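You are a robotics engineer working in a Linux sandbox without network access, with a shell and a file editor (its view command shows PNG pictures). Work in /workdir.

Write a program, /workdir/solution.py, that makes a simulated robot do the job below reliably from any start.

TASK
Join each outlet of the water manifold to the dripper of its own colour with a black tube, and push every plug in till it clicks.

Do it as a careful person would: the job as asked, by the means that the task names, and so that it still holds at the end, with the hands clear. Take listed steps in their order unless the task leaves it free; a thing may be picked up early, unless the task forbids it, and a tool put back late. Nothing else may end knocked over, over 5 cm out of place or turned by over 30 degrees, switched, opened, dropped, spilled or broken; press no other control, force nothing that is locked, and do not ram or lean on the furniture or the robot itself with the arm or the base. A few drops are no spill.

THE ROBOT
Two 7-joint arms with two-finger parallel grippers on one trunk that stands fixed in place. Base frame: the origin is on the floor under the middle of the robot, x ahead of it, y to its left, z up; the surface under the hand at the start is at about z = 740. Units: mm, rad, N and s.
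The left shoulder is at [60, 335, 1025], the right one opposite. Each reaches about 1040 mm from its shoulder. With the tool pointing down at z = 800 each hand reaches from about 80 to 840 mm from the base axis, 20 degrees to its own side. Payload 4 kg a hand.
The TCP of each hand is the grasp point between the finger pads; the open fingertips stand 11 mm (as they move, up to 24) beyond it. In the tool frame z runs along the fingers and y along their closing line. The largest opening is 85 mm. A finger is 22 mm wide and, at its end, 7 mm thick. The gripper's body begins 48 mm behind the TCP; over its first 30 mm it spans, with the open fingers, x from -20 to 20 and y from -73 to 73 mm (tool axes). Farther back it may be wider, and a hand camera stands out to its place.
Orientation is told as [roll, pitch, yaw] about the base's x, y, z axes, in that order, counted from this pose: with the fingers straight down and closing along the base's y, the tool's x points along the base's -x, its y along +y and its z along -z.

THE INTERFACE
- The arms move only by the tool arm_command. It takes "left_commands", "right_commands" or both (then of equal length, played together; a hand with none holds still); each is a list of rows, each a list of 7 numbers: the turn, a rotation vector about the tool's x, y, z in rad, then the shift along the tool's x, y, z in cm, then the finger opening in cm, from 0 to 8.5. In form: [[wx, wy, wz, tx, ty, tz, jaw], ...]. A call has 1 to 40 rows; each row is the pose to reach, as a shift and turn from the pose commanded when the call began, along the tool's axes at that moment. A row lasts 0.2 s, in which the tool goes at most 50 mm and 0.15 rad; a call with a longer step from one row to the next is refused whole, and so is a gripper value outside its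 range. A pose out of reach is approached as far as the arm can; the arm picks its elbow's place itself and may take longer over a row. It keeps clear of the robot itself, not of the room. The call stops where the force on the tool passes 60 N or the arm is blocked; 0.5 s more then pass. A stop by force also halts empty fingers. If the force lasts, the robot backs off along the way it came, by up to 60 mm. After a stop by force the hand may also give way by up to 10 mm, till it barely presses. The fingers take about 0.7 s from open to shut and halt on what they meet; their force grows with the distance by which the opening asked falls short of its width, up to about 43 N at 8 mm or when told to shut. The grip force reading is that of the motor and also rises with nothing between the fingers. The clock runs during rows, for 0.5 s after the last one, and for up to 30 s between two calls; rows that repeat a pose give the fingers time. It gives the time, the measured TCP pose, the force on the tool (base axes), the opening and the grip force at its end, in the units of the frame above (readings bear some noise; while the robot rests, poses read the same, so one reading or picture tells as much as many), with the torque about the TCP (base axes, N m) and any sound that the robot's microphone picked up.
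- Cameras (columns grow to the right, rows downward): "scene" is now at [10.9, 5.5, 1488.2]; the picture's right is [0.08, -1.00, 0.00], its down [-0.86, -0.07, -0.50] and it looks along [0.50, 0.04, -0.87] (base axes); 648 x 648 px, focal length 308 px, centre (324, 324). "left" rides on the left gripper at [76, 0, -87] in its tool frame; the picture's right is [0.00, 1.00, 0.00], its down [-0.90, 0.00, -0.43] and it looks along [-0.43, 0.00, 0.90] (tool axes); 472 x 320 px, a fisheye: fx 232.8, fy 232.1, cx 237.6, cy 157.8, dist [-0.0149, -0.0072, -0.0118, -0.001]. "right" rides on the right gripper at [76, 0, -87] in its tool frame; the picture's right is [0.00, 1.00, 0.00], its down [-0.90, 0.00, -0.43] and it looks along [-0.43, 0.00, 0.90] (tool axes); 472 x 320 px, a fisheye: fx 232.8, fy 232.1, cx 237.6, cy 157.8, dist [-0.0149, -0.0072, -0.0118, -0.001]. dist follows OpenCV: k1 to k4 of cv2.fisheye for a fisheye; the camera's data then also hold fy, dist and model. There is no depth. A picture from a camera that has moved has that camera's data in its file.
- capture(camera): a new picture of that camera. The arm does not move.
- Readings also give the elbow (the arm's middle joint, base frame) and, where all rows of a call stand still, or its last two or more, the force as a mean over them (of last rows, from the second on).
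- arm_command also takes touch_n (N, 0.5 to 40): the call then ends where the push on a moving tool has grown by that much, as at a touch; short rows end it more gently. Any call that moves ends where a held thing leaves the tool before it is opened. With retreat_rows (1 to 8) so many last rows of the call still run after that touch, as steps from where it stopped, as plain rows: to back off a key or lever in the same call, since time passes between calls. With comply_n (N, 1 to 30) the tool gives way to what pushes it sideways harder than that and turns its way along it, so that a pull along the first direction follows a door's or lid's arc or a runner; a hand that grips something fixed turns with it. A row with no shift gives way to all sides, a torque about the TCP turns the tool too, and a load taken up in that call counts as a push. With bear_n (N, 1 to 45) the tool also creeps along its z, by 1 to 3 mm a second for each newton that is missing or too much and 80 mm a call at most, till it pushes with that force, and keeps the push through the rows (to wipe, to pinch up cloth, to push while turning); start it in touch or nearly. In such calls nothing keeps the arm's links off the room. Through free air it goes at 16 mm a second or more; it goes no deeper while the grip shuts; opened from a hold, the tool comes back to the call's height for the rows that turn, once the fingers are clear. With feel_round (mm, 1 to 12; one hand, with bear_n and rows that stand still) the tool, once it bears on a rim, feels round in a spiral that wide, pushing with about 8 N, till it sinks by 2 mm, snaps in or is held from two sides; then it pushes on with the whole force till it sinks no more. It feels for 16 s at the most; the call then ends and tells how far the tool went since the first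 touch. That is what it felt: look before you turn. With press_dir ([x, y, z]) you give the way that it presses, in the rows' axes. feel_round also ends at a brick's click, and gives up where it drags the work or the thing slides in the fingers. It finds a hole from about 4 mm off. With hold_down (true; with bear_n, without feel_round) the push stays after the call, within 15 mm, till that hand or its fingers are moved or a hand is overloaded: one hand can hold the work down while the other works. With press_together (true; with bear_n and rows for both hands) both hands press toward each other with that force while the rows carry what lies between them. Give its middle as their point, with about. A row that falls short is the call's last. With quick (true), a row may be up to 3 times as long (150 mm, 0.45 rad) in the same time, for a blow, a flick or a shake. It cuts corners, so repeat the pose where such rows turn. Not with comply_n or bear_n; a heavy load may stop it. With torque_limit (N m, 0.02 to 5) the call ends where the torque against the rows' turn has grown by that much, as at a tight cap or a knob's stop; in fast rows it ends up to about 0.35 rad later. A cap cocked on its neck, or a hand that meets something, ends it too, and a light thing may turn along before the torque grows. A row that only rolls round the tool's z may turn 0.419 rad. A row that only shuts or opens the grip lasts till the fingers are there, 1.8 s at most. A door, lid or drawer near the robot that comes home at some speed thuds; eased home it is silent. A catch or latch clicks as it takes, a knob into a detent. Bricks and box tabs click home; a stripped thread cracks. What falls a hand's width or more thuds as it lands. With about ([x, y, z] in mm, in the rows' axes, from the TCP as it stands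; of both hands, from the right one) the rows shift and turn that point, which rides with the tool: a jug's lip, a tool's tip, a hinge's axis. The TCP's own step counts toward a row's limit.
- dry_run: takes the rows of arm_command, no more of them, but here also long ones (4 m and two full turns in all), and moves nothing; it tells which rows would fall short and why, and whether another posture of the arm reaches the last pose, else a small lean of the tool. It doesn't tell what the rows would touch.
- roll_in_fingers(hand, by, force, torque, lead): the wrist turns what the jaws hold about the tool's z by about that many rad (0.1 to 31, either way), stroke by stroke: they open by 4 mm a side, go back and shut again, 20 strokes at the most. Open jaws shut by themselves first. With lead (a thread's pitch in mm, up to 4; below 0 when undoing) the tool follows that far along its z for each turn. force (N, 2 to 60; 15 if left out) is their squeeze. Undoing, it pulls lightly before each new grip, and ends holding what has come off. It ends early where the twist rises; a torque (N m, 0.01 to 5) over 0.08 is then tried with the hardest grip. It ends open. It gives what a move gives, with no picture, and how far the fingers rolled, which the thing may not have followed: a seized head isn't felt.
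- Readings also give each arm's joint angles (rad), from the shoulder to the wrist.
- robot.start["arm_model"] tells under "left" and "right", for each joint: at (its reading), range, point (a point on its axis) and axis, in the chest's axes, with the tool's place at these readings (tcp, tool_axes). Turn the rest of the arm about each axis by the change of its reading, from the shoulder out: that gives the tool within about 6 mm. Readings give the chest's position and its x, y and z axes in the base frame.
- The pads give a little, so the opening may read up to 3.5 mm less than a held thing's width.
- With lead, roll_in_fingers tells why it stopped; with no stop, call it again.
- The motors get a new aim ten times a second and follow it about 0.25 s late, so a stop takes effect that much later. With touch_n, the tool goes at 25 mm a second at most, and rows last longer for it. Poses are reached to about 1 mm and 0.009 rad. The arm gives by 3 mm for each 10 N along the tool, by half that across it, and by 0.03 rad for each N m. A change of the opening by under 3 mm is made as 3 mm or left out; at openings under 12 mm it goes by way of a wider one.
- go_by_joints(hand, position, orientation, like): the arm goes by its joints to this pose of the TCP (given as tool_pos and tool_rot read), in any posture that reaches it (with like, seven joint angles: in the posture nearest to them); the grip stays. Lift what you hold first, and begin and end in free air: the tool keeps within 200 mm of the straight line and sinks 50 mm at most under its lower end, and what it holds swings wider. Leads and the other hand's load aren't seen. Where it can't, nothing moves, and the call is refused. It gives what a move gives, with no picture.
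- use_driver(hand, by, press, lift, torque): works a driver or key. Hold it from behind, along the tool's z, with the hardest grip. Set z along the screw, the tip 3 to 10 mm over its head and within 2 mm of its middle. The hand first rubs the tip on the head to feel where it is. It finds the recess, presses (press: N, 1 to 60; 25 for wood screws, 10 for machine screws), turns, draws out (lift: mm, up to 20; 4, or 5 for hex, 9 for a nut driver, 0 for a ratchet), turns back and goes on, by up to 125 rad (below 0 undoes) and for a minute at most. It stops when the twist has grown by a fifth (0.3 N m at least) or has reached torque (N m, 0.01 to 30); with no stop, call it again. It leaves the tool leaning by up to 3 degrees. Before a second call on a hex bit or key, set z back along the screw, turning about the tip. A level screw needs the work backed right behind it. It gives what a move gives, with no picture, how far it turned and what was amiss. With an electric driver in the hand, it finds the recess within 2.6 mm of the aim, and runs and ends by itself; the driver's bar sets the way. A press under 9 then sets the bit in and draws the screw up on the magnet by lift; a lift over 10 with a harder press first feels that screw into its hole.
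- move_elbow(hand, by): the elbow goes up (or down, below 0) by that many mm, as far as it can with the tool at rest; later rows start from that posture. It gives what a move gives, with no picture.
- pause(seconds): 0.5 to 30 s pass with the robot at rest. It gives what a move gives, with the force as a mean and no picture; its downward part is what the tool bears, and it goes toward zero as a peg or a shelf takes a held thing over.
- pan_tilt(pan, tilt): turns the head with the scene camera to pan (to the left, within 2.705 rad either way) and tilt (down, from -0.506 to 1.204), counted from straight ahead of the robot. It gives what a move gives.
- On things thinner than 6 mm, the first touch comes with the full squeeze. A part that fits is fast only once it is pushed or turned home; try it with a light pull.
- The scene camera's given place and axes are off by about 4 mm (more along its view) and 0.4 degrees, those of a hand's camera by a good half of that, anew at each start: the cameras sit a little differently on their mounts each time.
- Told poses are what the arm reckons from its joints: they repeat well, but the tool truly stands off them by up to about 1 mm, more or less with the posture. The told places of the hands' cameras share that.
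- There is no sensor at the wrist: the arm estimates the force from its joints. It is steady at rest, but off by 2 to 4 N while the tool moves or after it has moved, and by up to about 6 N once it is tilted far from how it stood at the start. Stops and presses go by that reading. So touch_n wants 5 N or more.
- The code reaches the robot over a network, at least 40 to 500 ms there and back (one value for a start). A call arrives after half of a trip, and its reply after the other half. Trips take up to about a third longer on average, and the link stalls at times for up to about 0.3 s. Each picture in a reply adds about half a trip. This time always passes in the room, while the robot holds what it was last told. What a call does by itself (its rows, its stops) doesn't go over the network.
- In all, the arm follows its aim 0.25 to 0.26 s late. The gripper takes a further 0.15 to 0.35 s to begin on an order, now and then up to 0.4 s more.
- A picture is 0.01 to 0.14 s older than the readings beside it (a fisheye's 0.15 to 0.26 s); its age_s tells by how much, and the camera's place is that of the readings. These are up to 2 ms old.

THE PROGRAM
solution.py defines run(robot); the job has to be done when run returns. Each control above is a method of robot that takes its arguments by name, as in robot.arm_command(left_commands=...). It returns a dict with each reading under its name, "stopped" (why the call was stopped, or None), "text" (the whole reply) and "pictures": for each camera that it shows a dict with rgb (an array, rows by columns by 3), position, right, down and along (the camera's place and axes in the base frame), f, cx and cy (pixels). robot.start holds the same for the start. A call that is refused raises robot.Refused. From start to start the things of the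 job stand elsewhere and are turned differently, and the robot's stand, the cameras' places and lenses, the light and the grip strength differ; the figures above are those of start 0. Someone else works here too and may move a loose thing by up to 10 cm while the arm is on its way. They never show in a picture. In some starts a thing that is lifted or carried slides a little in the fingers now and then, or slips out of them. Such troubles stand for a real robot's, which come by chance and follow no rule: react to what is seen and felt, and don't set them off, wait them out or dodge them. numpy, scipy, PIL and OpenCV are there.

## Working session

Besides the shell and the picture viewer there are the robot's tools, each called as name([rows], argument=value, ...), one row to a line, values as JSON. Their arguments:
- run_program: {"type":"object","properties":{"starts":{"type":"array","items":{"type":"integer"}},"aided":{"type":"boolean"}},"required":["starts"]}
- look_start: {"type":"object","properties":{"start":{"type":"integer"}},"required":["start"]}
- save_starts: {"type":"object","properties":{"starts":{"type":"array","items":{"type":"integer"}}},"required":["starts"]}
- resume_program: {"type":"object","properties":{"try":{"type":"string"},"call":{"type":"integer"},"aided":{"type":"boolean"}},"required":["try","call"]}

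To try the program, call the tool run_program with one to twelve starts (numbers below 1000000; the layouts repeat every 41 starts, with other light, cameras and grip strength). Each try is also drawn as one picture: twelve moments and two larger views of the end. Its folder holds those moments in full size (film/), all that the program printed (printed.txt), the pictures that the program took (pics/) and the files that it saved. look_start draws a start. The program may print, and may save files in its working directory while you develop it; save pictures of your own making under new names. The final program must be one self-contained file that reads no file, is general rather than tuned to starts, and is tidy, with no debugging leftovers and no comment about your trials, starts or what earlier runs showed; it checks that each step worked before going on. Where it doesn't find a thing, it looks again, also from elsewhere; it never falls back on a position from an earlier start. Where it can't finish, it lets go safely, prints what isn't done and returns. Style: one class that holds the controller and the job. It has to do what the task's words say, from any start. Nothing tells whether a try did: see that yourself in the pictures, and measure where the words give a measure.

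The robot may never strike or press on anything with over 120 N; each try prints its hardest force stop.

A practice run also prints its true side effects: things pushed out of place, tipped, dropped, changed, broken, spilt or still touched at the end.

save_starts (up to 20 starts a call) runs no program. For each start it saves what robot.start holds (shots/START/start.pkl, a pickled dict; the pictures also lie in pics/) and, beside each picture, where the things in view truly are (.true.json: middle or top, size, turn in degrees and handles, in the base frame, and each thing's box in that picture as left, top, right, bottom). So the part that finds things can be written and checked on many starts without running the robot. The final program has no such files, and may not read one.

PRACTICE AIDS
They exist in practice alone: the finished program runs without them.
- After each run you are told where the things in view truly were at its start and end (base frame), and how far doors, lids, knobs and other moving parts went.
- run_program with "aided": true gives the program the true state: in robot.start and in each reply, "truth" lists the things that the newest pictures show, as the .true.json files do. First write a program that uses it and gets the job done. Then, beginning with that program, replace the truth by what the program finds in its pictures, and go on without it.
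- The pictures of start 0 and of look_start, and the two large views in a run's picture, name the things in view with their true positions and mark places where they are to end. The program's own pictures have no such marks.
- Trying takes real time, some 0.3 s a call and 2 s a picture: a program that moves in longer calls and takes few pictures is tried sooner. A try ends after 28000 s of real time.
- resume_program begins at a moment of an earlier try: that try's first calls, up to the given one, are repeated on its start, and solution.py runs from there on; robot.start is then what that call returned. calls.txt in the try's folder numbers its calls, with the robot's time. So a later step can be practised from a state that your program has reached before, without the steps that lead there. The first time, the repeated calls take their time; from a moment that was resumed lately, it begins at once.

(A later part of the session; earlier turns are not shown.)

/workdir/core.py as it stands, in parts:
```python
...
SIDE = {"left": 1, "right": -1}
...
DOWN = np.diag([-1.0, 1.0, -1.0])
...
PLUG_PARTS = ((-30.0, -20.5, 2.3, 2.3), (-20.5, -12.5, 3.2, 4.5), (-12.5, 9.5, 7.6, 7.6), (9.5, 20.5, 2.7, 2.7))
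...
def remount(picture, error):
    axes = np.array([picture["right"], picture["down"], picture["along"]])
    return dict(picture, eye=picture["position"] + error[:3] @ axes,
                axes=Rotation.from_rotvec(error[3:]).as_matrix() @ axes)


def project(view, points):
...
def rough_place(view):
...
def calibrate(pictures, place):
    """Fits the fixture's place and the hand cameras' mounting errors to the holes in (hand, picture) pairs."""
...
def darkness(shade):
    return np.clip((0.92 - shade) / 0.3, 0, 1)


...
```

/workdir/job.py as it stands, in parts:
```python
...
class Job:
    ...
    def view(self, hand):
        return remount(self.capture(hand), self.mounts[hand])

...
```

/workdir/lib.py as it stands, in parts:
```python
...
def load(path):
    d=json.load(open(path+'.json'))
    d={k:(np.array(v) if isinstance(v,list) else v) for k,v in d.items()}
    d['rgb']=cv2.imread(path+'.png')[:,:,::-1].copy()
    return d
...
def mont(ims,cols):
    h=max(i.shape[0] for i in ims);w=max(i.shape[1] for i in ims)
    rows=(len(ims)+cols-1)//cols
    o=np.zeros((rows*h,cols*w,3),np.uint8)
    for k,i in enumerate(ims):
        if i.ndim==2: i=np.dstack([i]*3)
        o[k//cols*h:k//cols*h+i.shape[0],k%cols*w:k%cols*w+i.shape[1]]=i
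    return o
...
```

View /workdir/v/m.png

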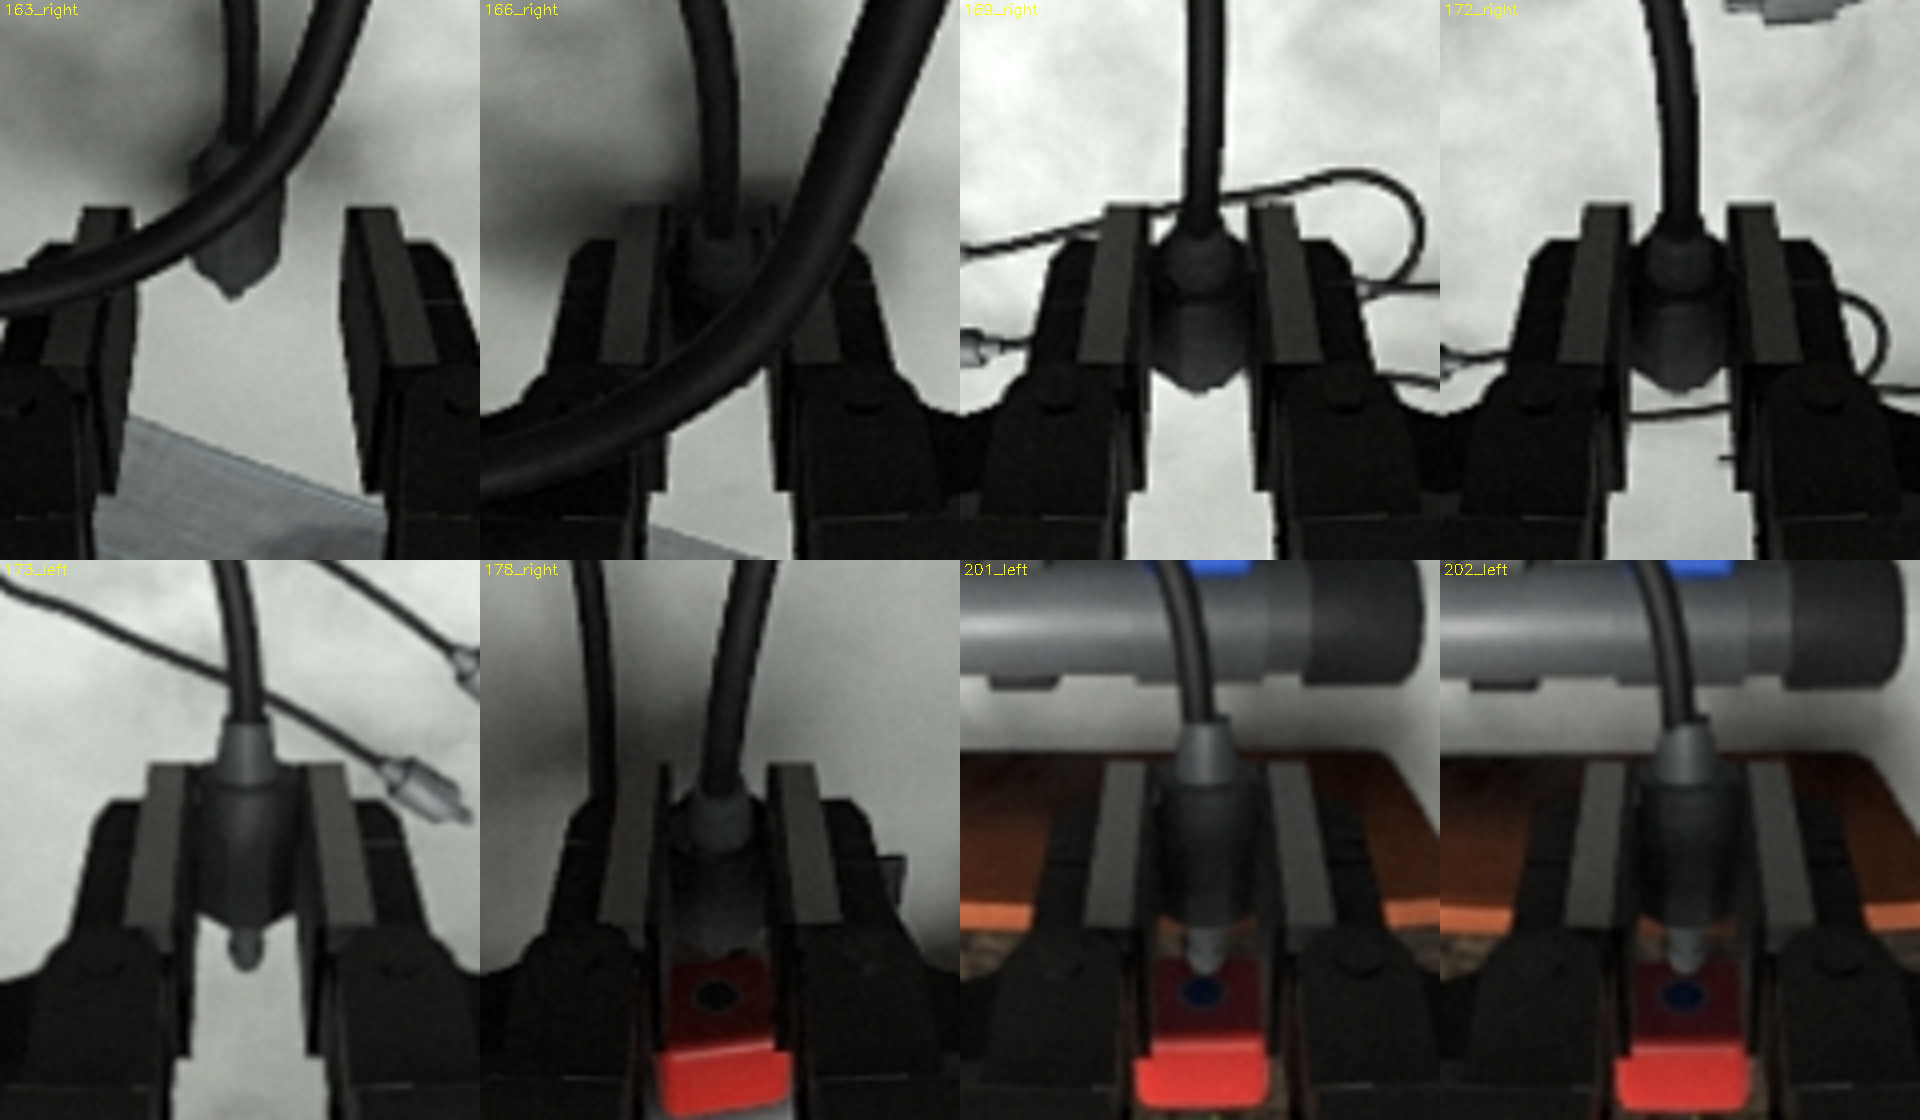

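```bash
cd /workdir && for s in 0 1 2 3 4 5 23 24; do echo "== $s: putdown openings: $(grep 'put down' runs/019_start$s/log.txt | awk '{print $NF}' | tr '\n' ' ') heard: $(grep heard runs/019_start$s/log.txt | awk '{print $3}' | sort | uniq -c | tr '\n' ' ')"; grep short runs/019_start$s/log.txt | grep -v "the force on the tool changed" | sed -E 's/, /,/g; s/ +/ /g' | cut -c1-210 | head -5; grep " open " runs/019_start$s/log.txt | sed -E 's/, /,/g' | awk '{$1="";$2=""; printf "%s", $0}'; echo; done
```

```text
== 0: putdown openings:  heard:      12 snap 
  [[],[]]  [[],[]]  [[],[]]
== 1: putdown openings: 14.8  heard:      12 snap 
  [[],[]]  [[],[]]  [[],[]]
== 2: putdown openings: 14.9  heard:       1 pop      13 snap 
  [[],[]]  [[],[]]  [[],[]]
== 3: putdown openings: 14.8 14.8 14.8 14.8  heard:       8 snap 
  [[(0,5),(1,3)],[(0,5),(1,5)]]  [[(0,5),(1,5)],[(0,4),(0,5),(1,3),(1,5)]]  [[(0,5),(1,5)],[(1,3),(1,5)]]
== 4: putdown openings: 14.8 14.8 14.8  heard:       8 snap 
  [[(0,2),(1,2)],[(0,0),(0,2),(1,4)]]  [[(0,0),(0,2),(1,2)],[(0,0),(1,4)]]  [[(0,0),(0,2)],[(0,0),(0,2),(1,2),(1,4)]]
== 5: putdown openings:  heard:      10 snap 
  [[(1,2)],[(0,0)]]  [[(0,0),(1,2)],[(0,0)]]  [[],[(0,0),(1,2)]]
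== 23: putdown openings: 14.8 14.8 14.4  heard:      12 snap 
 128.3 short left [275.43,235.69,796.12,0.0,0.9,1.57] [-0.43,-12.09,5.28,0.0,-0.75,0.0] None [-1.0,-2.3,0.1] [-2.421,-0.457,-2.426,2.531,-1.091,0.503,2.543]
 147.3 short left [275.43,235.69,796.12,0.0,0.9,1.57] [0.77,-9.89,5.78,-0.0,-0.73,0.0] None [-1.4,-0.7,-0.9] [-2.136,-0.679,-1.909,2.531,-1.227,0.869,2.794]
 166.3 short left [275.43,235.69,796.12,0.0,0.9,1.57] [-0.13,-11.39,5.48,0.0,-0.72,-0.0] None [-1.3,0.0,-0.7] [-2.119,-0.707,-1.873,2.529,-1.23,0.911,2.81]
 293.3 short left [299.8,272.05,795.0,0.0,0.9,1.57] [0.1,-6.95,4.3,0.0,-0.48,-0.0] None [-1.4,-1.2,-1.2] [-3.063,-0.553,-2.581,2.485,-1.122,0.749,3.072]
 314.3 short left [279.8,242.05,795.0,0.0,0.9,1.57] [0.7,-8.85,4.5,0.01,-0.64,-0.01] None [-0.7,-1.4,-0.2] [-2.213,-0.942,-1.653,2.525,-1.243,1.281,3.058]
  [[],[]]  [[],[]]  [[],[]]
== 24: putdown openings: 14.8 15.2 14.8 15.6 16.0 16.0 16.0 15.6 15.6 15.6 15.6 15.6 15.6 15.2 15.6 15.6 15.6 15.6 15.6 15.6  heard:      10 snap 
  [[(0,5),(1,3)],[(0,5)]]  [[(0,5)],[(0,5),(1,3)]]  [[(0,5)],[(1,3)]]
```

```bash
cd /workdir && python3 - <<'P'
import glob
from lib import *
ims=[]
for s in range(6,29):
    if s in (9,23,24): continue
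    f=glob.glob(f'shots/{s}/pics/*scene.png')[0]
    im=cv2.imread(f)
    im=cv2.resize(im[150:400,130:570],None,fx=1.08,fy=1.08,interpolation=cv2.INTER_CUBIC);cv2.putText(im,str(s),(3,18),0,.7,(0,255,255),2);ims.append(im)
cv2.imwrite('v/m.png',mont(ims,4))
P
```

```text
(no output)
```

View /workdir/v/m.png

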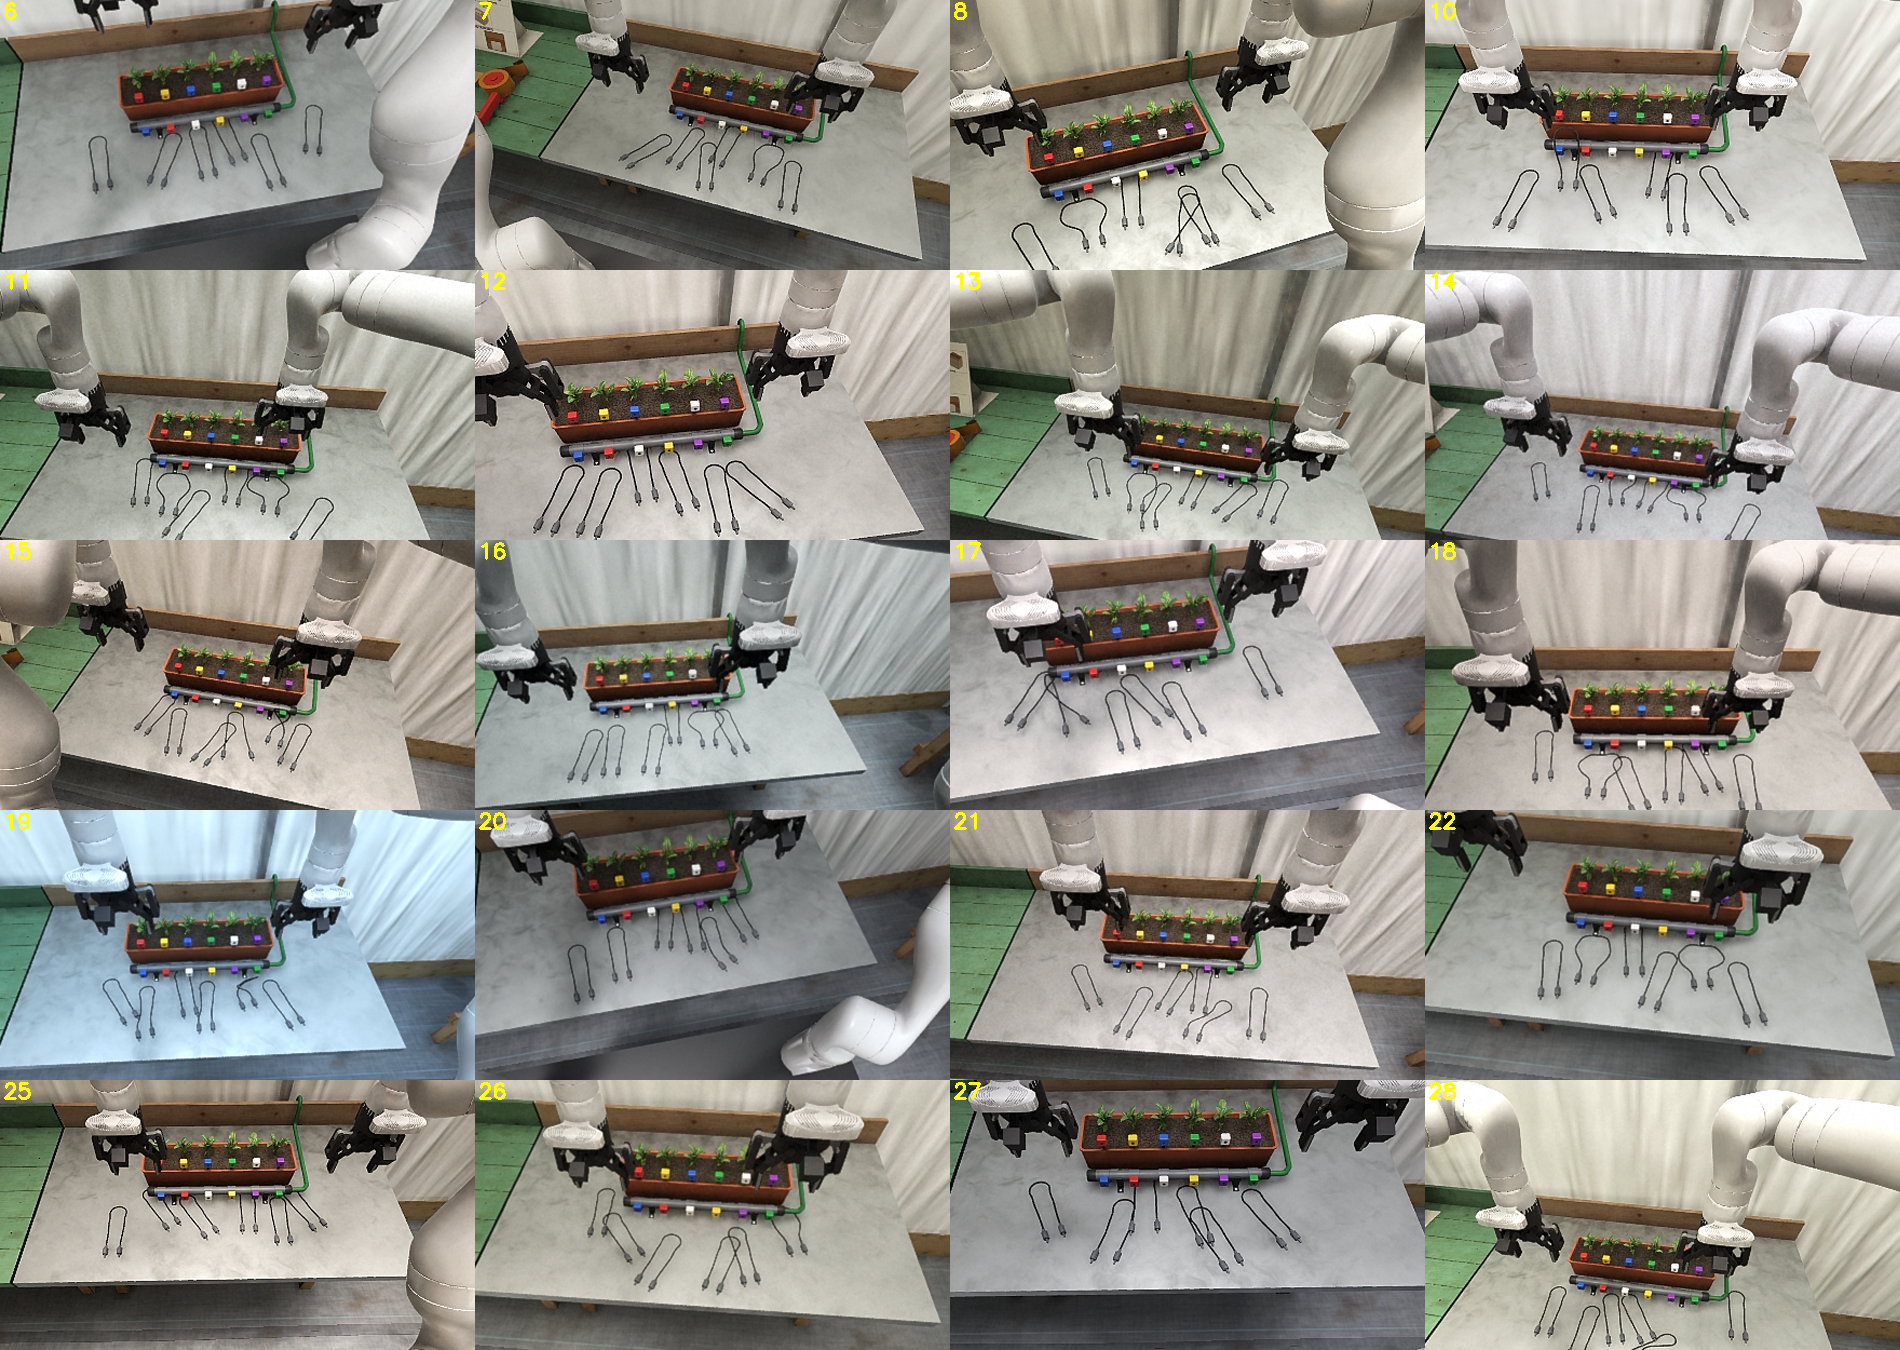

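```bash
cd /workdir && cat lib.py | head -50; cat runs/018_start9/pics/169_right.json | head -c 900; echo; sed -n 150,165p runs/018_start9/calls.txt; cat exp.py | head -30
```

```text
import numpy as np, cv2, json, pickle
from scipy.spatial.transform import Rotation as Rot
np.set_printoptions(suppress=True,precision=2,linewidth=200)
def load(path):
    d=json.load(open(path+'.json'))
    d={k:(np.array(v) if isinstance(v,list) else v) for k,v in d.items()}
    d['rgb']=cv2.imread(path+'.png')[:,:,::-1].copy()
    return d
def axes(p): return np.array([p['right'],p['down'],p['along']])
def proj(p,X):
    q=(np.asarray(X,float)-p['position'])@axes(p).T
    if 'dist' in p:
        r=np.hypot(q[...,0],q[...,1])+1e-9;t=np.arctan2(r,q[...,2]);k=p['dist']
        td=t*(1+k[0]*t**2+k[1]*t**4+k[2]*t**6+k[3]*t**8)
        return np.stack([p['cx']+p['f']*td*q[...,0]/r,p['cy']+p['fy']*td*q[...,1]/r],-1)
    return np.stack([p['cx']+p['f']*q[...,0]/q[...,2],p['cy']+p['f']*q[...,1]/q[...,2]],-1)
def ray(p,uv):
    uv=np.asarray(uv,float)
    x=(uv[...,0]-p['cx'])/p['f'];y=(uv[...,1]-p['cy'])/p.get('fy',p['f'])
    if 'dist' in p:
        td=np.hypot(x,y)+1e-12;t=td.copy();k=p['dist']
        for _ in range(10): t=td/(1+k[0]*t**2+k[1]*t**4+k[2]*t**6+k[3]*t**8)
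        d=np.stack([np.sin(t)*x/td,np.sin(t)*y/td,np.cos(t)],-1)
    else:
        d=np.stack([x,y,np.ones_like(x)],-1);d/=np.linalg.norm(d,axis=-1,keepdims=True)
    return d@axes(p)
def tri(obs):
    A=np.zeros((3,3));b=np.zeros(3)
    for p,uv in obs:
        d=ray(p,uv);M=np.eye(3)-np.outer(d,d);A+=M;b+=M@p['position']
    return np.linalg.solve(A,b)
def onz(p,uv,z):
    d=ray(p,uv);return p['position']+d*((z-p['position'][2])/d[...,2])[...,None]
def mont(ims,cols):
    h=max(i.shape[0] for i in ims);w=max(i.shape[1] for i in ims)
    rows=(len(ims)+cols-1)//cols
    o=np.zeros((rows*h,cols*w,3),np.uint8)
    for k,i in enumerate(ims):
        if i.ndim==2: i=np.dstack([i]*3)
        o[k//cols*h:k//cols*h+i.shape[0],k%cols*w:k%cols*w+i.shape[1]]=i
    return o
def plane(p,o,u,v,nu,nv,res):
    a=(np.arange(nu)-(nu-1)/2)*res;b=(np.arange(nv)-(nv-1)/2)*res
    X=np.array(o,float)+a[None,:,None]*np.array(u,float)+b[:,None,None]*np.array(v,float)
    m=proj(p,X).astype(np.float32)
    return cv2.remap(p['rgb'],m[...,0],m[...,1],cv2.INTER_CUBIC)
{"position": [477.3, -123.8, 1008.0], "right": [1.0, -0.0039, 0.0004], "down": [-0.0037, -0.9034, 0.4288], "along": [-0.0013, -0.4288, -0.9034], "f": 232.8, "cx": 237.6, "cy": 157.8, "fy": 232.1, "dist": [-0.0149, -0.0072, -0.0118, -0.001], "model": "fisheye", "age_s": 0.21}
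150 328.9 s arm_command
151 331.1 s arm_command
152 341.5 s arm_command
153 343.5 s arm_command
154 344.5 s arm_command
155 345.4 s arm_command
156 346.4 s arm_command
157 347.6 s arm_command
158 348.5 s arm_command
159 349.5 s arm_command
160 350.5 s arm_command
161 351.8 s arm_command
162 353.4 s arm_command
163 354.6 s arm_command
164 356.3 s arm_command
165 356.4 s capture

def run(robot):
    j=Job(robot)
    pr=j.priority
    j.priority=lambda p: pr(p)-(20 if apart(p['pose'],(524,81))<6 else 0)
    j.locate()
    for pair in j.pairs[:3]:
        if not j.connect(pair): break
```

```bash
cd /workdir && cat > t_held_data.py <<'P'
import glob,re,pickle
from lib import *
exec(open('core.py').read())
out=[]
for d in sorted(glob.glob('runs/018_start*')):
    s=int(d.split('start')[1])
    st=pickle.load(open(f'shots/{s}/start.pkl','rb'))
    rel={}
    for h in SIDE:
        p=st['pictures'][h]; R=Rot.from_euler('xyz',st[h+'_tool_rot']).as_matrix()@DOWN
        rel[h]=(R.T@(np.array(p['position'])-st[h+'_tool_pos']), axes(p)@R)
    fs=sorted(glob.glob(d+'/pics/*.png'),key=lambda f:int(f.split('/')[-1].split('_')[0]))[3:]
    caps=[float(l.split()[1]) for l in open(d+'/calls.txt') if 'capture' in l]
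    assert len(caps)==len(fs),(len(caps),len(fs))
    P=[(f.split('_')[-1][:-4],load(f[:-4]),t,f) for f,t in zip(fs,caps)]
    place=rough_place(remount(P[0][1],np.zeros(6)))
    place,mounts,_,_=calibrate([(h,p) for h,p,_,_ in P[1:7]],place)
    k=7
    for l in open(d+'/printed.txt'):
        m=re.match(r'\s*([\d.]+)\s+TRUTH (.*) (left|right) \[(.*?)\] [\d.]+ tilt (\d+)',l)
        if not m: continue
        t=float(m[1]);h=m[3]
        while not(P[k][0]==h and P[k][2]>=t-0.05): k+=1
        v=remount(P[k][1],mounts[h]); f=P[k][3]; k+=1
        if m[2] not in('lifted','after taut','lined up'): continue
        p=P[k-1][1]
        R=axes(p).T@rel[h][1]; tcp=p['position']-R@rel[h][0]
        v=dict(v,eye=(v['eye']-tcp)@R,axes=v['axes']@R)
        out.append((f,m[2],v,np.array(eval(m[4])),int(m[5])-90))
pickle.dump(out,open('held.pkl','wb'));print(len(out),rel)
P
python3 t_held_data.py
cat > held.py <<'P'
def hull_cover(pixels, shape):
    """Share of each cell of a picture that lies within the hull of these (column, row) points."""
    canvas = np.zeros((4 * shape[0], 4 * shape[1]), np.uint8)
    cv2.fillConvexPoly(canvas, cv2.convexHull(np.round((4 * pixels + 1.5) * 16).astype(np.int32)), 255, shift=4)
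    return cv2.resize(canvas.astype(np.float32) / 255, shape[::-1], interpolation=cv2.INTER_AREA)


def plug_rims():
    """Points on both rims of each part of a plug, as (along, across, up)."""
    angle = np.linspace(0, 2 * np.pi, 24, endpoint=False)
    ring = np.c_[0 * angle, np.cos(angle), np.sin(angle)]
    return [np.r_[ring * start_radius + [start, 0, 0], ring * end_radius + [end, 0, 0]]
            for start, end, start_radius, end_radius in PLUG_PARTS]


def held_plug(view, expected):
    """How a plug sits in the fingers, from a view given in the tool's frame: its middle's x and z, and its tip's rise.

    Each part of the plug may have any shade of its own; the last value tells how well the picture is explained.
    """
    u, v = np.round(project(view, [expected[0], 0, expected[1]])).astype(int)
    corner = np.array([u - 9, v - 36])
    window = view["rgb"][v - 36:v + 42, u - 9:u + 10].mean(2)
    prior = np.array([1.2, 1.2, 0.3])

    def misfit(x):
        axes = np.array([[-np.cos(x[2]), 0, -np.sin(x[2])], [0, 1, 0], [np.sin(x[2]), 0, -np.cos(x[2])]])
        free, layers = np.ones(window.shape, np.float32), []
        for rims in plug_rims():
            cover = hull_cover(project(view, rims @ axes + [x[0], 0, x[1]]) - corner, window.shape)
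            layers.append(free * cover)
            free = free * (1 - cover)
        layers = np.array([cv2.GaussianBlur(layer, (0, 0), 0.8).ravel() for layer in (*layers, free)]).T
        shades = np.linalg.lstsq(layers, window.ravel(), rcond=None)[0]
        return np.r_[(layers @ shades - window.ravel()) / window.std() * NOISE, (x - [*expected, 0]) / prior]

    guess = min((np.array([expected[0] + dx, expected[1], rise]) for dx in range(-6, 7, 2) for rise in np.arange(-0.7, 0.75, 0.1)),
                key=lambda x: (misfit(x) ** 2).sum())
    scale = np.array([1, 1, 0.1])
    step = least_squares(lambda s: misfit(guess + (s - 10) * scale), np.full(3, 10.0), diff_step=0.04).x
    x = guess + (step - 10) * scale
    return (*x, 1 - (misfit(x)[:-3] ** 2).mean() / NOISE ** 2)
P
cat > t_held.py <<'P'
import pickle,sys,time
from lib import *
exec(open('core.py').read());exec(open('held.py').read())
D=pickle.load(open('held.pkl','rb'))
for NOISE in map(float,sys.argv[1:]):
  E=[];t0=time.time()
  for f,w,v,c,t in D:
    if w=='lined up': continue
    r=held_plug(v,(-5,18.7))
    tipz=r[1]-20.5*np.sin(r[2]); tz=c[2]-20.5*np.sin(np.radians(t))
    E.append([r[0]-c[0],r[1]-c[2],np.degrees(r[2])-t,tipz-tz,r[3]])
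    if len(sys.argv)==2: print(f[9:],w,c,t,np.array([r[0],r[1],np.degrees(r[2]),r[3]]))
  print(NOISE,np.median(E,0),np.std(E,0),np.abs(E).max(0),(time.time()-t0)/len(E))
P
python3 t_held.py 1
```

```text
60 {'left': (array([ 75.33,  -0.27, -87.45]), array([[ 0.  ,  1.  , -0.  ],
       [-0.9 ,  0.  , -0.43],
       [-0.43,  0.  ,  0.9 ]])), 'right': (array([ 75.1 ,  -1.25, -87.7 ]), array([[ 0.  ,  1.  ,  0.  ],
       [-0.9 ,  0.  , -0.43],
       [-0.43,  0.  ,  0.9 ]]))}
start14/pics/058_left.png lifted [-3.75 -0.04 17.39] 0 [-6.31 21.04 -1.09  0.94]
start14/pics/062_left.png after taut [-3.58  0.09 17.63] 1 [-5.76 20.43 -0.86  0.97]
start14/pics/063_right.png after taut [-5.42 -0.58 18.26] 0 [-6.8  21.07 -8.65  0.51]
start14/pics/125_right.png lifted [-4.31  0.23 17.72] 0 [-5.37 20.9   0.43  0.85]
start14/pics/128_right.png after taut [-4.03  0.11 18.22] 0 [-6.03 21.58  0.05  0.85]
start14/pics/129_left.png after taut [-5.96 -0.19 19.65] 0 [-7.53 21.33 -0.66  0.94]
start14/pics/186_right.png lifted [-5.1 -0.4 18.6] 0 [-6.31 19.31 -1.36  0.67]
start14/pics/190_right.png after taut [-5.38 -0.51 18.44] 0 [-7.02 21.64 -0.91  0.83]
start14/pics/191_left.png after taut [-4.48  0.2  18.1 ] 0 [-6.57 20.77 -1.05  0.96]
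start25/pics/058_right.png lifted [-4.9   0.08 18.4 ] 0 [-6.63 21.99 -0.54  0.95]
start25/pics/062_right.png after taut [-4.4  -0.38 18.72] 0 [-6.54 21.98 -0.37  0.96]
start25/pics/063_left.png after taut [-5.64  0.32 18.79] 0 [-7.58 20.34 50.91  0.88]
start25/pics/124_left.png lifted [-3.82  0.48 18.5 ] 0 [-5.77 20.71 -2.48  0.9 ]
start25/pics/127_left.png after taut [-3.74 -0.17 18.55] 0 [-6.92 22.36 -1.6   0.87]
start25/pics/128_right.png after taut [-3.83 -0.46 18.27] 0 [-6.34 21.   -0.49  0.96]
start25/pics/186_left.png lifted [-3.38 -0.16 16.8 ] 0 [-6.74 21.75  0.16  0.93]
start25/pics/190_left.png after taut [-3.86 -0.52 17.51] 0 [-6.95 21.99  0.8   0.94]
start25/pics/191_right.png after taut [-5.6  -0.45 18.7 ] 0 [-7.29 21.55 -0.52  0.95]
start6/pics/058_right.png lifted [-4.96 -0.51 17.91] 0 [-6.56 21.87 -0.58  0.93]
start6/pics/062_right.png after taut [-5.48 -0.02 17.04] 0 [-6.76 22.15 -0.16  0.93]
start6/pics/063_left.png after taut [-4.87 -0.16 18.48] 0 [-7.62 19.69 46.74  0.85]
start6/pics/128_left.png lifted [-3.27 -0.09 18.19] 0 [-5.12 20.12 -0.44  0.94]
start6/pics/131_left.png after taut [-2.95  0.1  17.81] 0 [-6.74 21.65 -0.05  0.88]
start6/pics/132_right.png after taut [-5.54  0.13 18.99] 3 [-3.01 18.59  5.23  0.87]
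start6/pics/198_left.png lifted [-5.09  0.08 17.48] -1 [-6.39 19.33 -1.26  0.91]
start6/pics/202_left.png after taut [-5.68  0.06 17.24] 0 [-7.62 20.16 -1.55  0.84]
start6/pics/203_right.png after taut [-5.74 -0.16 18.99] 0 [-6.13 21.6   0.12  0.89]
start9/pics/169_right.png lifted [-3.83  0.21 15.39] -18 [-7.41 19.74 32.72  0.84]
start9/pics/172_right.png after taut [-4.14 -0.53 15.52] -18 [ -7.54  20.17 -16.02   0.79]
start9/pics/173_left.png after taut [-4.29 -0.32 20.96] 7 [-5.43 23.84  7.77  0.94]
start9/pics/245_left.png lifted [-4.01  0.35 18.62] 0 [-5.99 21.11 -1.82  0.92]
start9/pics/248_left.png after taut [-4.17  0.03 18.83] 0 [-5.66 20.87 -1.69  0.94]
start9/pics/249_right.png after taut [-4.24 -0.19 18.39] 0 [-6.23 22.29  0.18  0.93]
start9/pics/307_right.png lifted [-3.53  0.32 18.41] 0 [-5.53 21.59 -1.17  0.94]
start9/pics/310_right.png after taut [-3.44 -0.5  18.01] 2 [-4.31 19.72  0.28  0.94]
start9/pics/311_left.png after taut [-4.84  0.08 18.09] 0 [-3.37 18.07 -2.37  0.86]
1.0 [-1.94  2.86 -0.5   3.12  0.92] [ 1.21  1.26 14.    4.83  0.09] [ 3.79  5.11 50.91 14.36  0.97] 0.05967030260297987
```

```bash
cd /workdir && cat > t_dims.py <<'P'
import pickle,sys,time
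from lib import *
exec(open('core.py').read());exec(open('held.py').read())
D=[d for d in pickle.load(open('held.pkl','rb')) if d[1]!='lined up']
def layers_for(view,x,dims,corner,shape,n):
    a0,a1,a2,a3,rt,r0,r1,rb,rp,blur=dims
    parts=((-32,a0,rt,rt),(a0,a1,r0,r1),(a1,a2,rb,rb),(a2,a3,rp,rp))
    axes=np.array([[-np.cos(x[2]),0,-np.sin(x[2])],[0,1,0],[np.sin(x[2]),0,-np.cos(x[2])]])
    free=np.ones(shape,np.float32);L=[]
    for k,(s,e,ra,rb_) in enumerate(parts):
        an=np.linspace(0,2*np.pi,n if k==2 else 24,endpoint=False); ring=np.c_[0*an,np.sin(an),np.cos(an)]
        rims=np.r_[ring*ra+[s,0,0],ring*rb_+[e,0,0]]
        c=hull_cover(project(view,rims@axes+[x[0],x[3],x[1]])-corner,shape);L.append(free*c);free=free*(1-c)
    return np.array([cv2.GaussianBlur(l,(0,0),blur).ravel() for l in (*L,free)]).T
def res(dims,n,show=False):
    out=[];ims=[]
    for f,w,v,c,t in D:
        u,vv=np.round(project(v,[-5,0,18.7])).astype(int);corner=np.array([u-9,vv-36])
        W=v['rgb'][vv-36:vv+42,u-9:u+10].mean(2)
        best=None
        for dx in (-.8,-.4,0,.4,.8):
            L=layers_for(v,[c[0]+dx,c[2]+dx,np.radians(t),0],dims,corner,W.shape,n)
            m=L@np.linalg.lstsq(L,W.ravel(),rcond=None)[0];r=(m-W.ravel())/W.std()
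            if best is None or (r**2).sum()<(best[0]**2).sum(): best=(r,m)
        out.append(best[0]);ims.append(cv2.resize(np.hstack([W,best[1].reshape(W.shape)]).clip(0,255).astype(np.uint8),None,fx=4,fy=4,interpolation=cv2.INTER_NEAREST))
    if show: cv2.imwrite('v/m.png',mont(ims,12))
    return np.concatenate(out)
for n in (24,6):
    d0=np.array([-20.5,-12.5,9.5,20.5,2.3,3.2,4.5,7.6,2.7,.8])
    sc=np.array([1,1,1,1,.5,.5,.5,.5,.5,.3])
    r=least_squares(lambda s:res(d0+(s-10)*sc,n),np.full(10,10.),diff_step=.04,loss='soft_l1',f_scale=.3,max_nfev=8)
    print(n,d0+(r.x-10)*sc,r.cost)
res(d0+(r.x-10)*sc,n,True)
P
time python3 t_dims.py
```

```text
24 [-19.29 -11.19   9.49  20.18   2.09   3.45   3.57   7.2    2.71   0.73] 1554.0962613210409
6 [-19.76 -12.09  10.02  19.71   2.2    3.34   4.04   7.16   2.75   0.79] 1574.5173934914706
real	0m8.499s
user	0m10.128s
sys	0m0.076s
```

View /workdir/v/m.png

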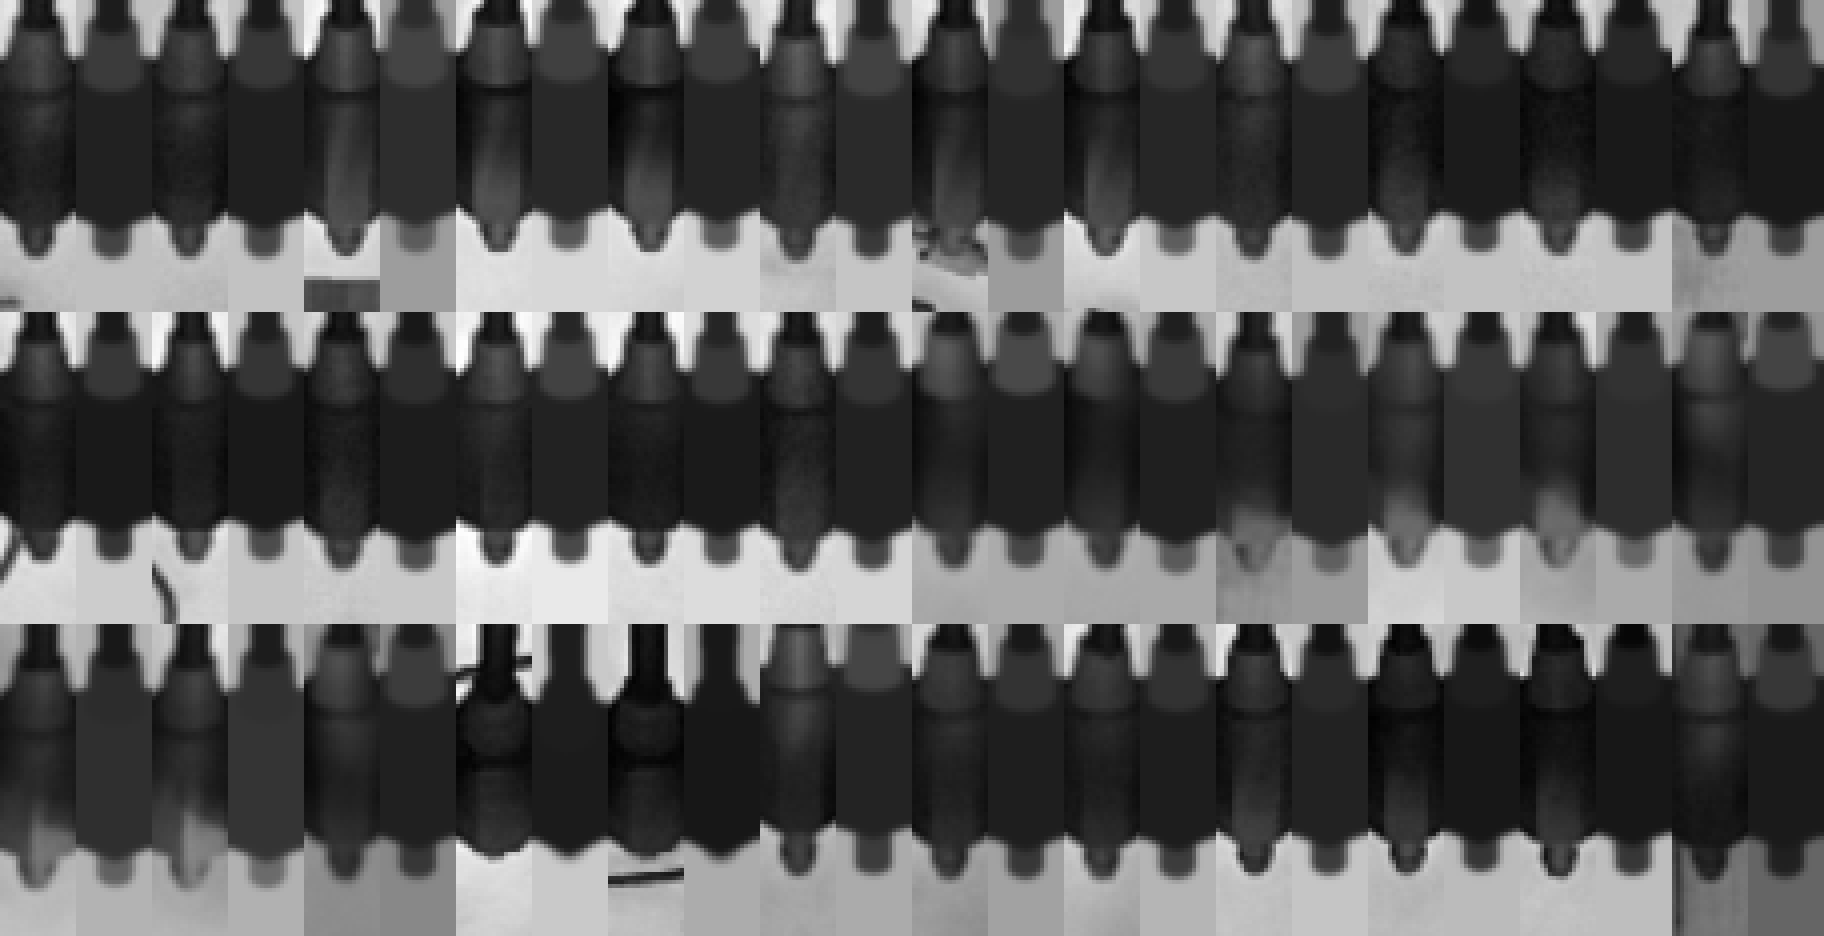

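```bash
cd /workdir && cat > held.py <<'P'
def plug_cover(place, shape):
    """Share of each cell of a picture that a plug covers; place takes its (along, across, up) to (column, row)."""
    canvas = np.zeros((4 * shape[0], 4 * shape[1]), np.uint8)
    angle = np.linspace(0, 2 * np.pi, 24, endpoint=False)
    ring = np.c_[0 * angle, np.cos(angle), np.sin(angle)]
    for start, end, start_radius, end_radius in PLUG_PARTS:
        pixels = place(np.r_[ring * start_radius + [start, 0, 0], ring * end_radius + [end, 0, 0]])
        cv2.fillConvexPoly(canvas, cv2.convexHull(np.round((4 * pixels + 1.5) * 16).astype(np.int32)), 255, shift=4)
    return cv2.resize(canvas.astype(np.float32) / 255, shape[::-1], interpolation=cv2.INTER_AREA)


def held_plug(view, middle):
    """How a plug sits in the fingers: its middle, the angle by which its tip rises, and how well that fits.

    The view is given in the tool's frame and has the bare table behind the plug; middle is where it was last known.
    """
    u, v = np.round(project(view, middle)).astype(int)
    light = view["rgb"][v - UP:v + 38, u - HW:u + HW + 1].mean(2)
    bare = np.interp(np.arange(len(light)), [15, len(light) - 20], [np.percentile(part, 90) for part in (light[:15], light[-20:])])
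    dark = darkness(light / bare[:, None])
    slide = np.cross(middle - view["eye"], [0, 1, 0]) / np.linalg.norm(middle - view["eye"])

    def misfit(x):
        axes = np.array([[-np.cos(x[2]), 0, -np.sin(x[2])], [0, 1, 0], [np.sin(x[2]), 0, -np.cos(x[2])]])
        cover = plug_cover(lambda rim: project(view, rim @ axes + middle + x[0] * slide + [0, x[1], 0]) - [u - HW, v - UP], dark.shape)
        return (dark - cv2.GaussianBlur(cover, (0, 0), 0.7)).ravel()

    guess = min((np.array([shift, 0, rise]) for shift in range(-6, 7) for rise in np.arange(-0.7, 0.75, 0.1)),
                key=lambda x: (misfit(x) ** 2).sum())
    scale = np.array([1, 1, 0.1])
    x = guess + scale * (least_squares(lambda s: misfit(guess + (s - 10) * scale), np.full(3, 10.0), diff_step=0.04).x - 10)
    return middle + x[0] * slide, x[2], (misfit(x) ** 2).sum()
P
cat > t_held.py <<'P'
import pickle,sys,time
from lib import *
exec(open('core.py').read());exec(open('held.py').read())
D=pickle.load(open('held.pkl','rb'))
for a in sys.argv[1:]:
  UP,HW=map(int,a.split(','))
  E=[];t0=time.time()
  for f,w,v,c,t in D:
    if w=='lined up': continue
    m,r,q=held_plug(v,np.array([-5,0,18.7]))
    tipz=m[2]-20.5*np.sin(r); tz=c[2]-20.5*np.sin(np.radians(t))
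    E.append([m[0]-c[0],m[2]-c[2],np.degrees(r)-t,tipz-tz,q])
    if len(sys.argv)==2: print(f[9:],w,c,t,np.array([m[0],m[2],np.degrees(r),q]))
  E=np.array(E)
  print(a,np.median(E,0),np.percentile(np.abs(E-np.median(E,0)),80,axis=0),np.abs(E).max(0),(time.time()-t0)/len(E))
P
python3 t_held.py 36,8 | cut -c1-120; python3 t_held.py 36,7 40,8 32,8 36,6
```

```text
start14/pics/058_left.png lifted [-3.75 -0.04 17.39] 0 [-4.62 18.99  0.04  8.69]
start14/pics/062_left.png after taut [-3.58  0.09 17.63] 1 [-4.6  19.01 -0.05  6.56]
start14/pics/063_right.png after taut [-5.42 -0.58 18.26] 0 [-4.78 18.87 -1.3  79.48]
start14/pics/125_right.png lifted [-4.31  0.23 17.72] 0 [-4.4  19.18 -1.6   7.01]
start14/pics/128_right.png after taut [-4.03  0.11 18.22] 0 [-4.4  19.18 -1.65  7.14]
start14/pics/129_left.png after taut [-5.96 -0.19 19.65] 0 [-5.16 18.58 -0.78  6.42]
start14/pics/186_right.png lifted [-5.1 -0.4 18.6] 0 [-6.39 17.58  5.15 56.19]
start14/pics/190_right.png after taut [-5.38 -0.51 18.44] 0 [-4.89 18.79 -1.64  9.35]
start14/pics/191_left.png after taut [-4.48  0.2  18.1 ] 0 [-4.83 18.83 -0.45  6.71]
start25/pics/058_right.png lifted [-4.9   0.08 18.4 ] 0 [-4.38 19.19 -0.94  5.93]
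start25/pics/062_right.png after taut [-4.4  -0.38 18.72] 0 [-4.41 19.17 -1.25  5.8 ]
start25/pics/063_left.png after taut [-5.64  0.32 18.79] 0 [-5.18 18.57 -0.9   8.83]
start25/pics/124_left.png lifted [-3.82  0.48 18.5 ] 0 [-4.53 19.05 -1.2  41.41]
start25/pics/127_left.png after taut [-3.74 -0.17 18.55] 0 [-4.31 19.21 -0.61 39.72]
start25/pics/128_right.png after taut [-3.83 -0.46 18.27] 0 [-4.78 18.87 -0.79  5.28]
start25/pics/186_left.png lifted [-3.38 -0.16 16.8 ] 0 [-4.71 18.91  0.01  6.89]
start25/pics/190_left.png after taut [-3.86 -0.52 17.51] 0 [-4.52 19.06  1.18  6.52]
start25/pics/191_right.png after taut [-5.6  -0.45 18.7 ] 0 [-4.97 18.72 -0.9   6.01]
start6/pics/058_right.png lifted [-4.96 -0.51 17.91] 0 [-4.76 18.88 -2.73  5.96]
start6/pics/062_right.png after taut [-5.48 -0.02 17.04] 0 [-4.76 18.88 -2.58  5.15]
start6/pics/063_left.png after taut [-4.87 -0.16 18.48] 0 [-5.19 18.55 -0.92 13.5 ]
start6/pics/128_left.png lifted [-3.27 -0.09 18.19] 0 [-4.62 19.   -1.07  5.81]
start6/pics/131_left.png after taut [-2.95  0.1  17.81] 0 [-4.55 19.05 -0.95  6.84]
start6/pics/132_right.png after taut [-5.54  0.13 18.99] 3 [-4.6  19.    1.01 10.39]
start6/pics/198_left.png lifted [-5.09  0.08 17.48] -1 [-5.78 18.09 -0.08  9.14]
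start6/pics/202_left.png after taut [-5.68  0.06 17.24] 0 [-5.73 18.13 -1.69 19.79]
start6/pics/203_right.png after taut [-5.74 -0.16 18.99] 0 [-4.63 18.98 -1.62  9.56]
start9/pics/169_right.png lifted [-3.83  0.21 15.39] -18 [ -5.06  18.66 -12.81  39.58]
start9/pics/172_right.png after taut [-4.14 -0.53 15.52] -18 [ -5.74  18.13 -16.32  66.55]
start9/pics/173_left.png after taut [-4.29 -0.32 20.96] 7 [-2.89 20.32  4.65 15.1 ]
start9/pics/245_left.png lifted [-4.01  0.35 18.62] 0 [-4.22 19.3   0.02  6.99]
start9/pics/248_left.png after taut [-4.17  0.03 18.83] 0 [-4.23 19.3   0.49  8.66]
start9/pics/249_right.png after taut [-4.24 -0.19 18.39] 0 [-4.08 19.41 -1.23  9.69]
start9/pics/307_right.png lifted [-3.53  0.32 18.41] 0 [-3.9  19.55 -0.5   8.3 ]
start9/pics/310_right.png after taut [-3.44 -0.5  18.01] 2 [-4.07 19.42  1.48 10.  ]
start9/pics/311_left.png after taut [-4.84  0.08 18.09] 0 [-4.79 18.86 -1.47 58.12]
36,8 [-0.27  0.75 -0.93  1.1   8.67] [ 1.07  0.98  1.42  0.9  11.12] [ 1.6   3.27  5.19  2.86 79.48] 0.05056267314487033
36,7 [-0.39  0.64 -1.72  1.38  7.78] [ 0.97  0.97  2.36  0.77 23.63] [ 1.75  3.38  6.7   3.07 69.62] 0.05028442541758219
40,8 [-0.22  0.8  -0.28  0.95  9.89] [ 1.03  0.99  1.17  0.9  11.87] [ 2.2   3.37 12.31  2.77 80.9 ] 0.047472887569003634
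32,8 [-0.58  0.53 -2.69  1.66  9.38] [ 1.    1.06  2.35  0.96 29.77] [  1.92   3.23   7.67   3.53 100.35] 0.04814573791291979
36,6 [-0.76  0.41 -3.18  1.71 11.64] [ 0.97  0.88  2.59  1.34 33.02] [ 1.96  3.41 15.95  3.71 80.08] 0.04738175206714206
```

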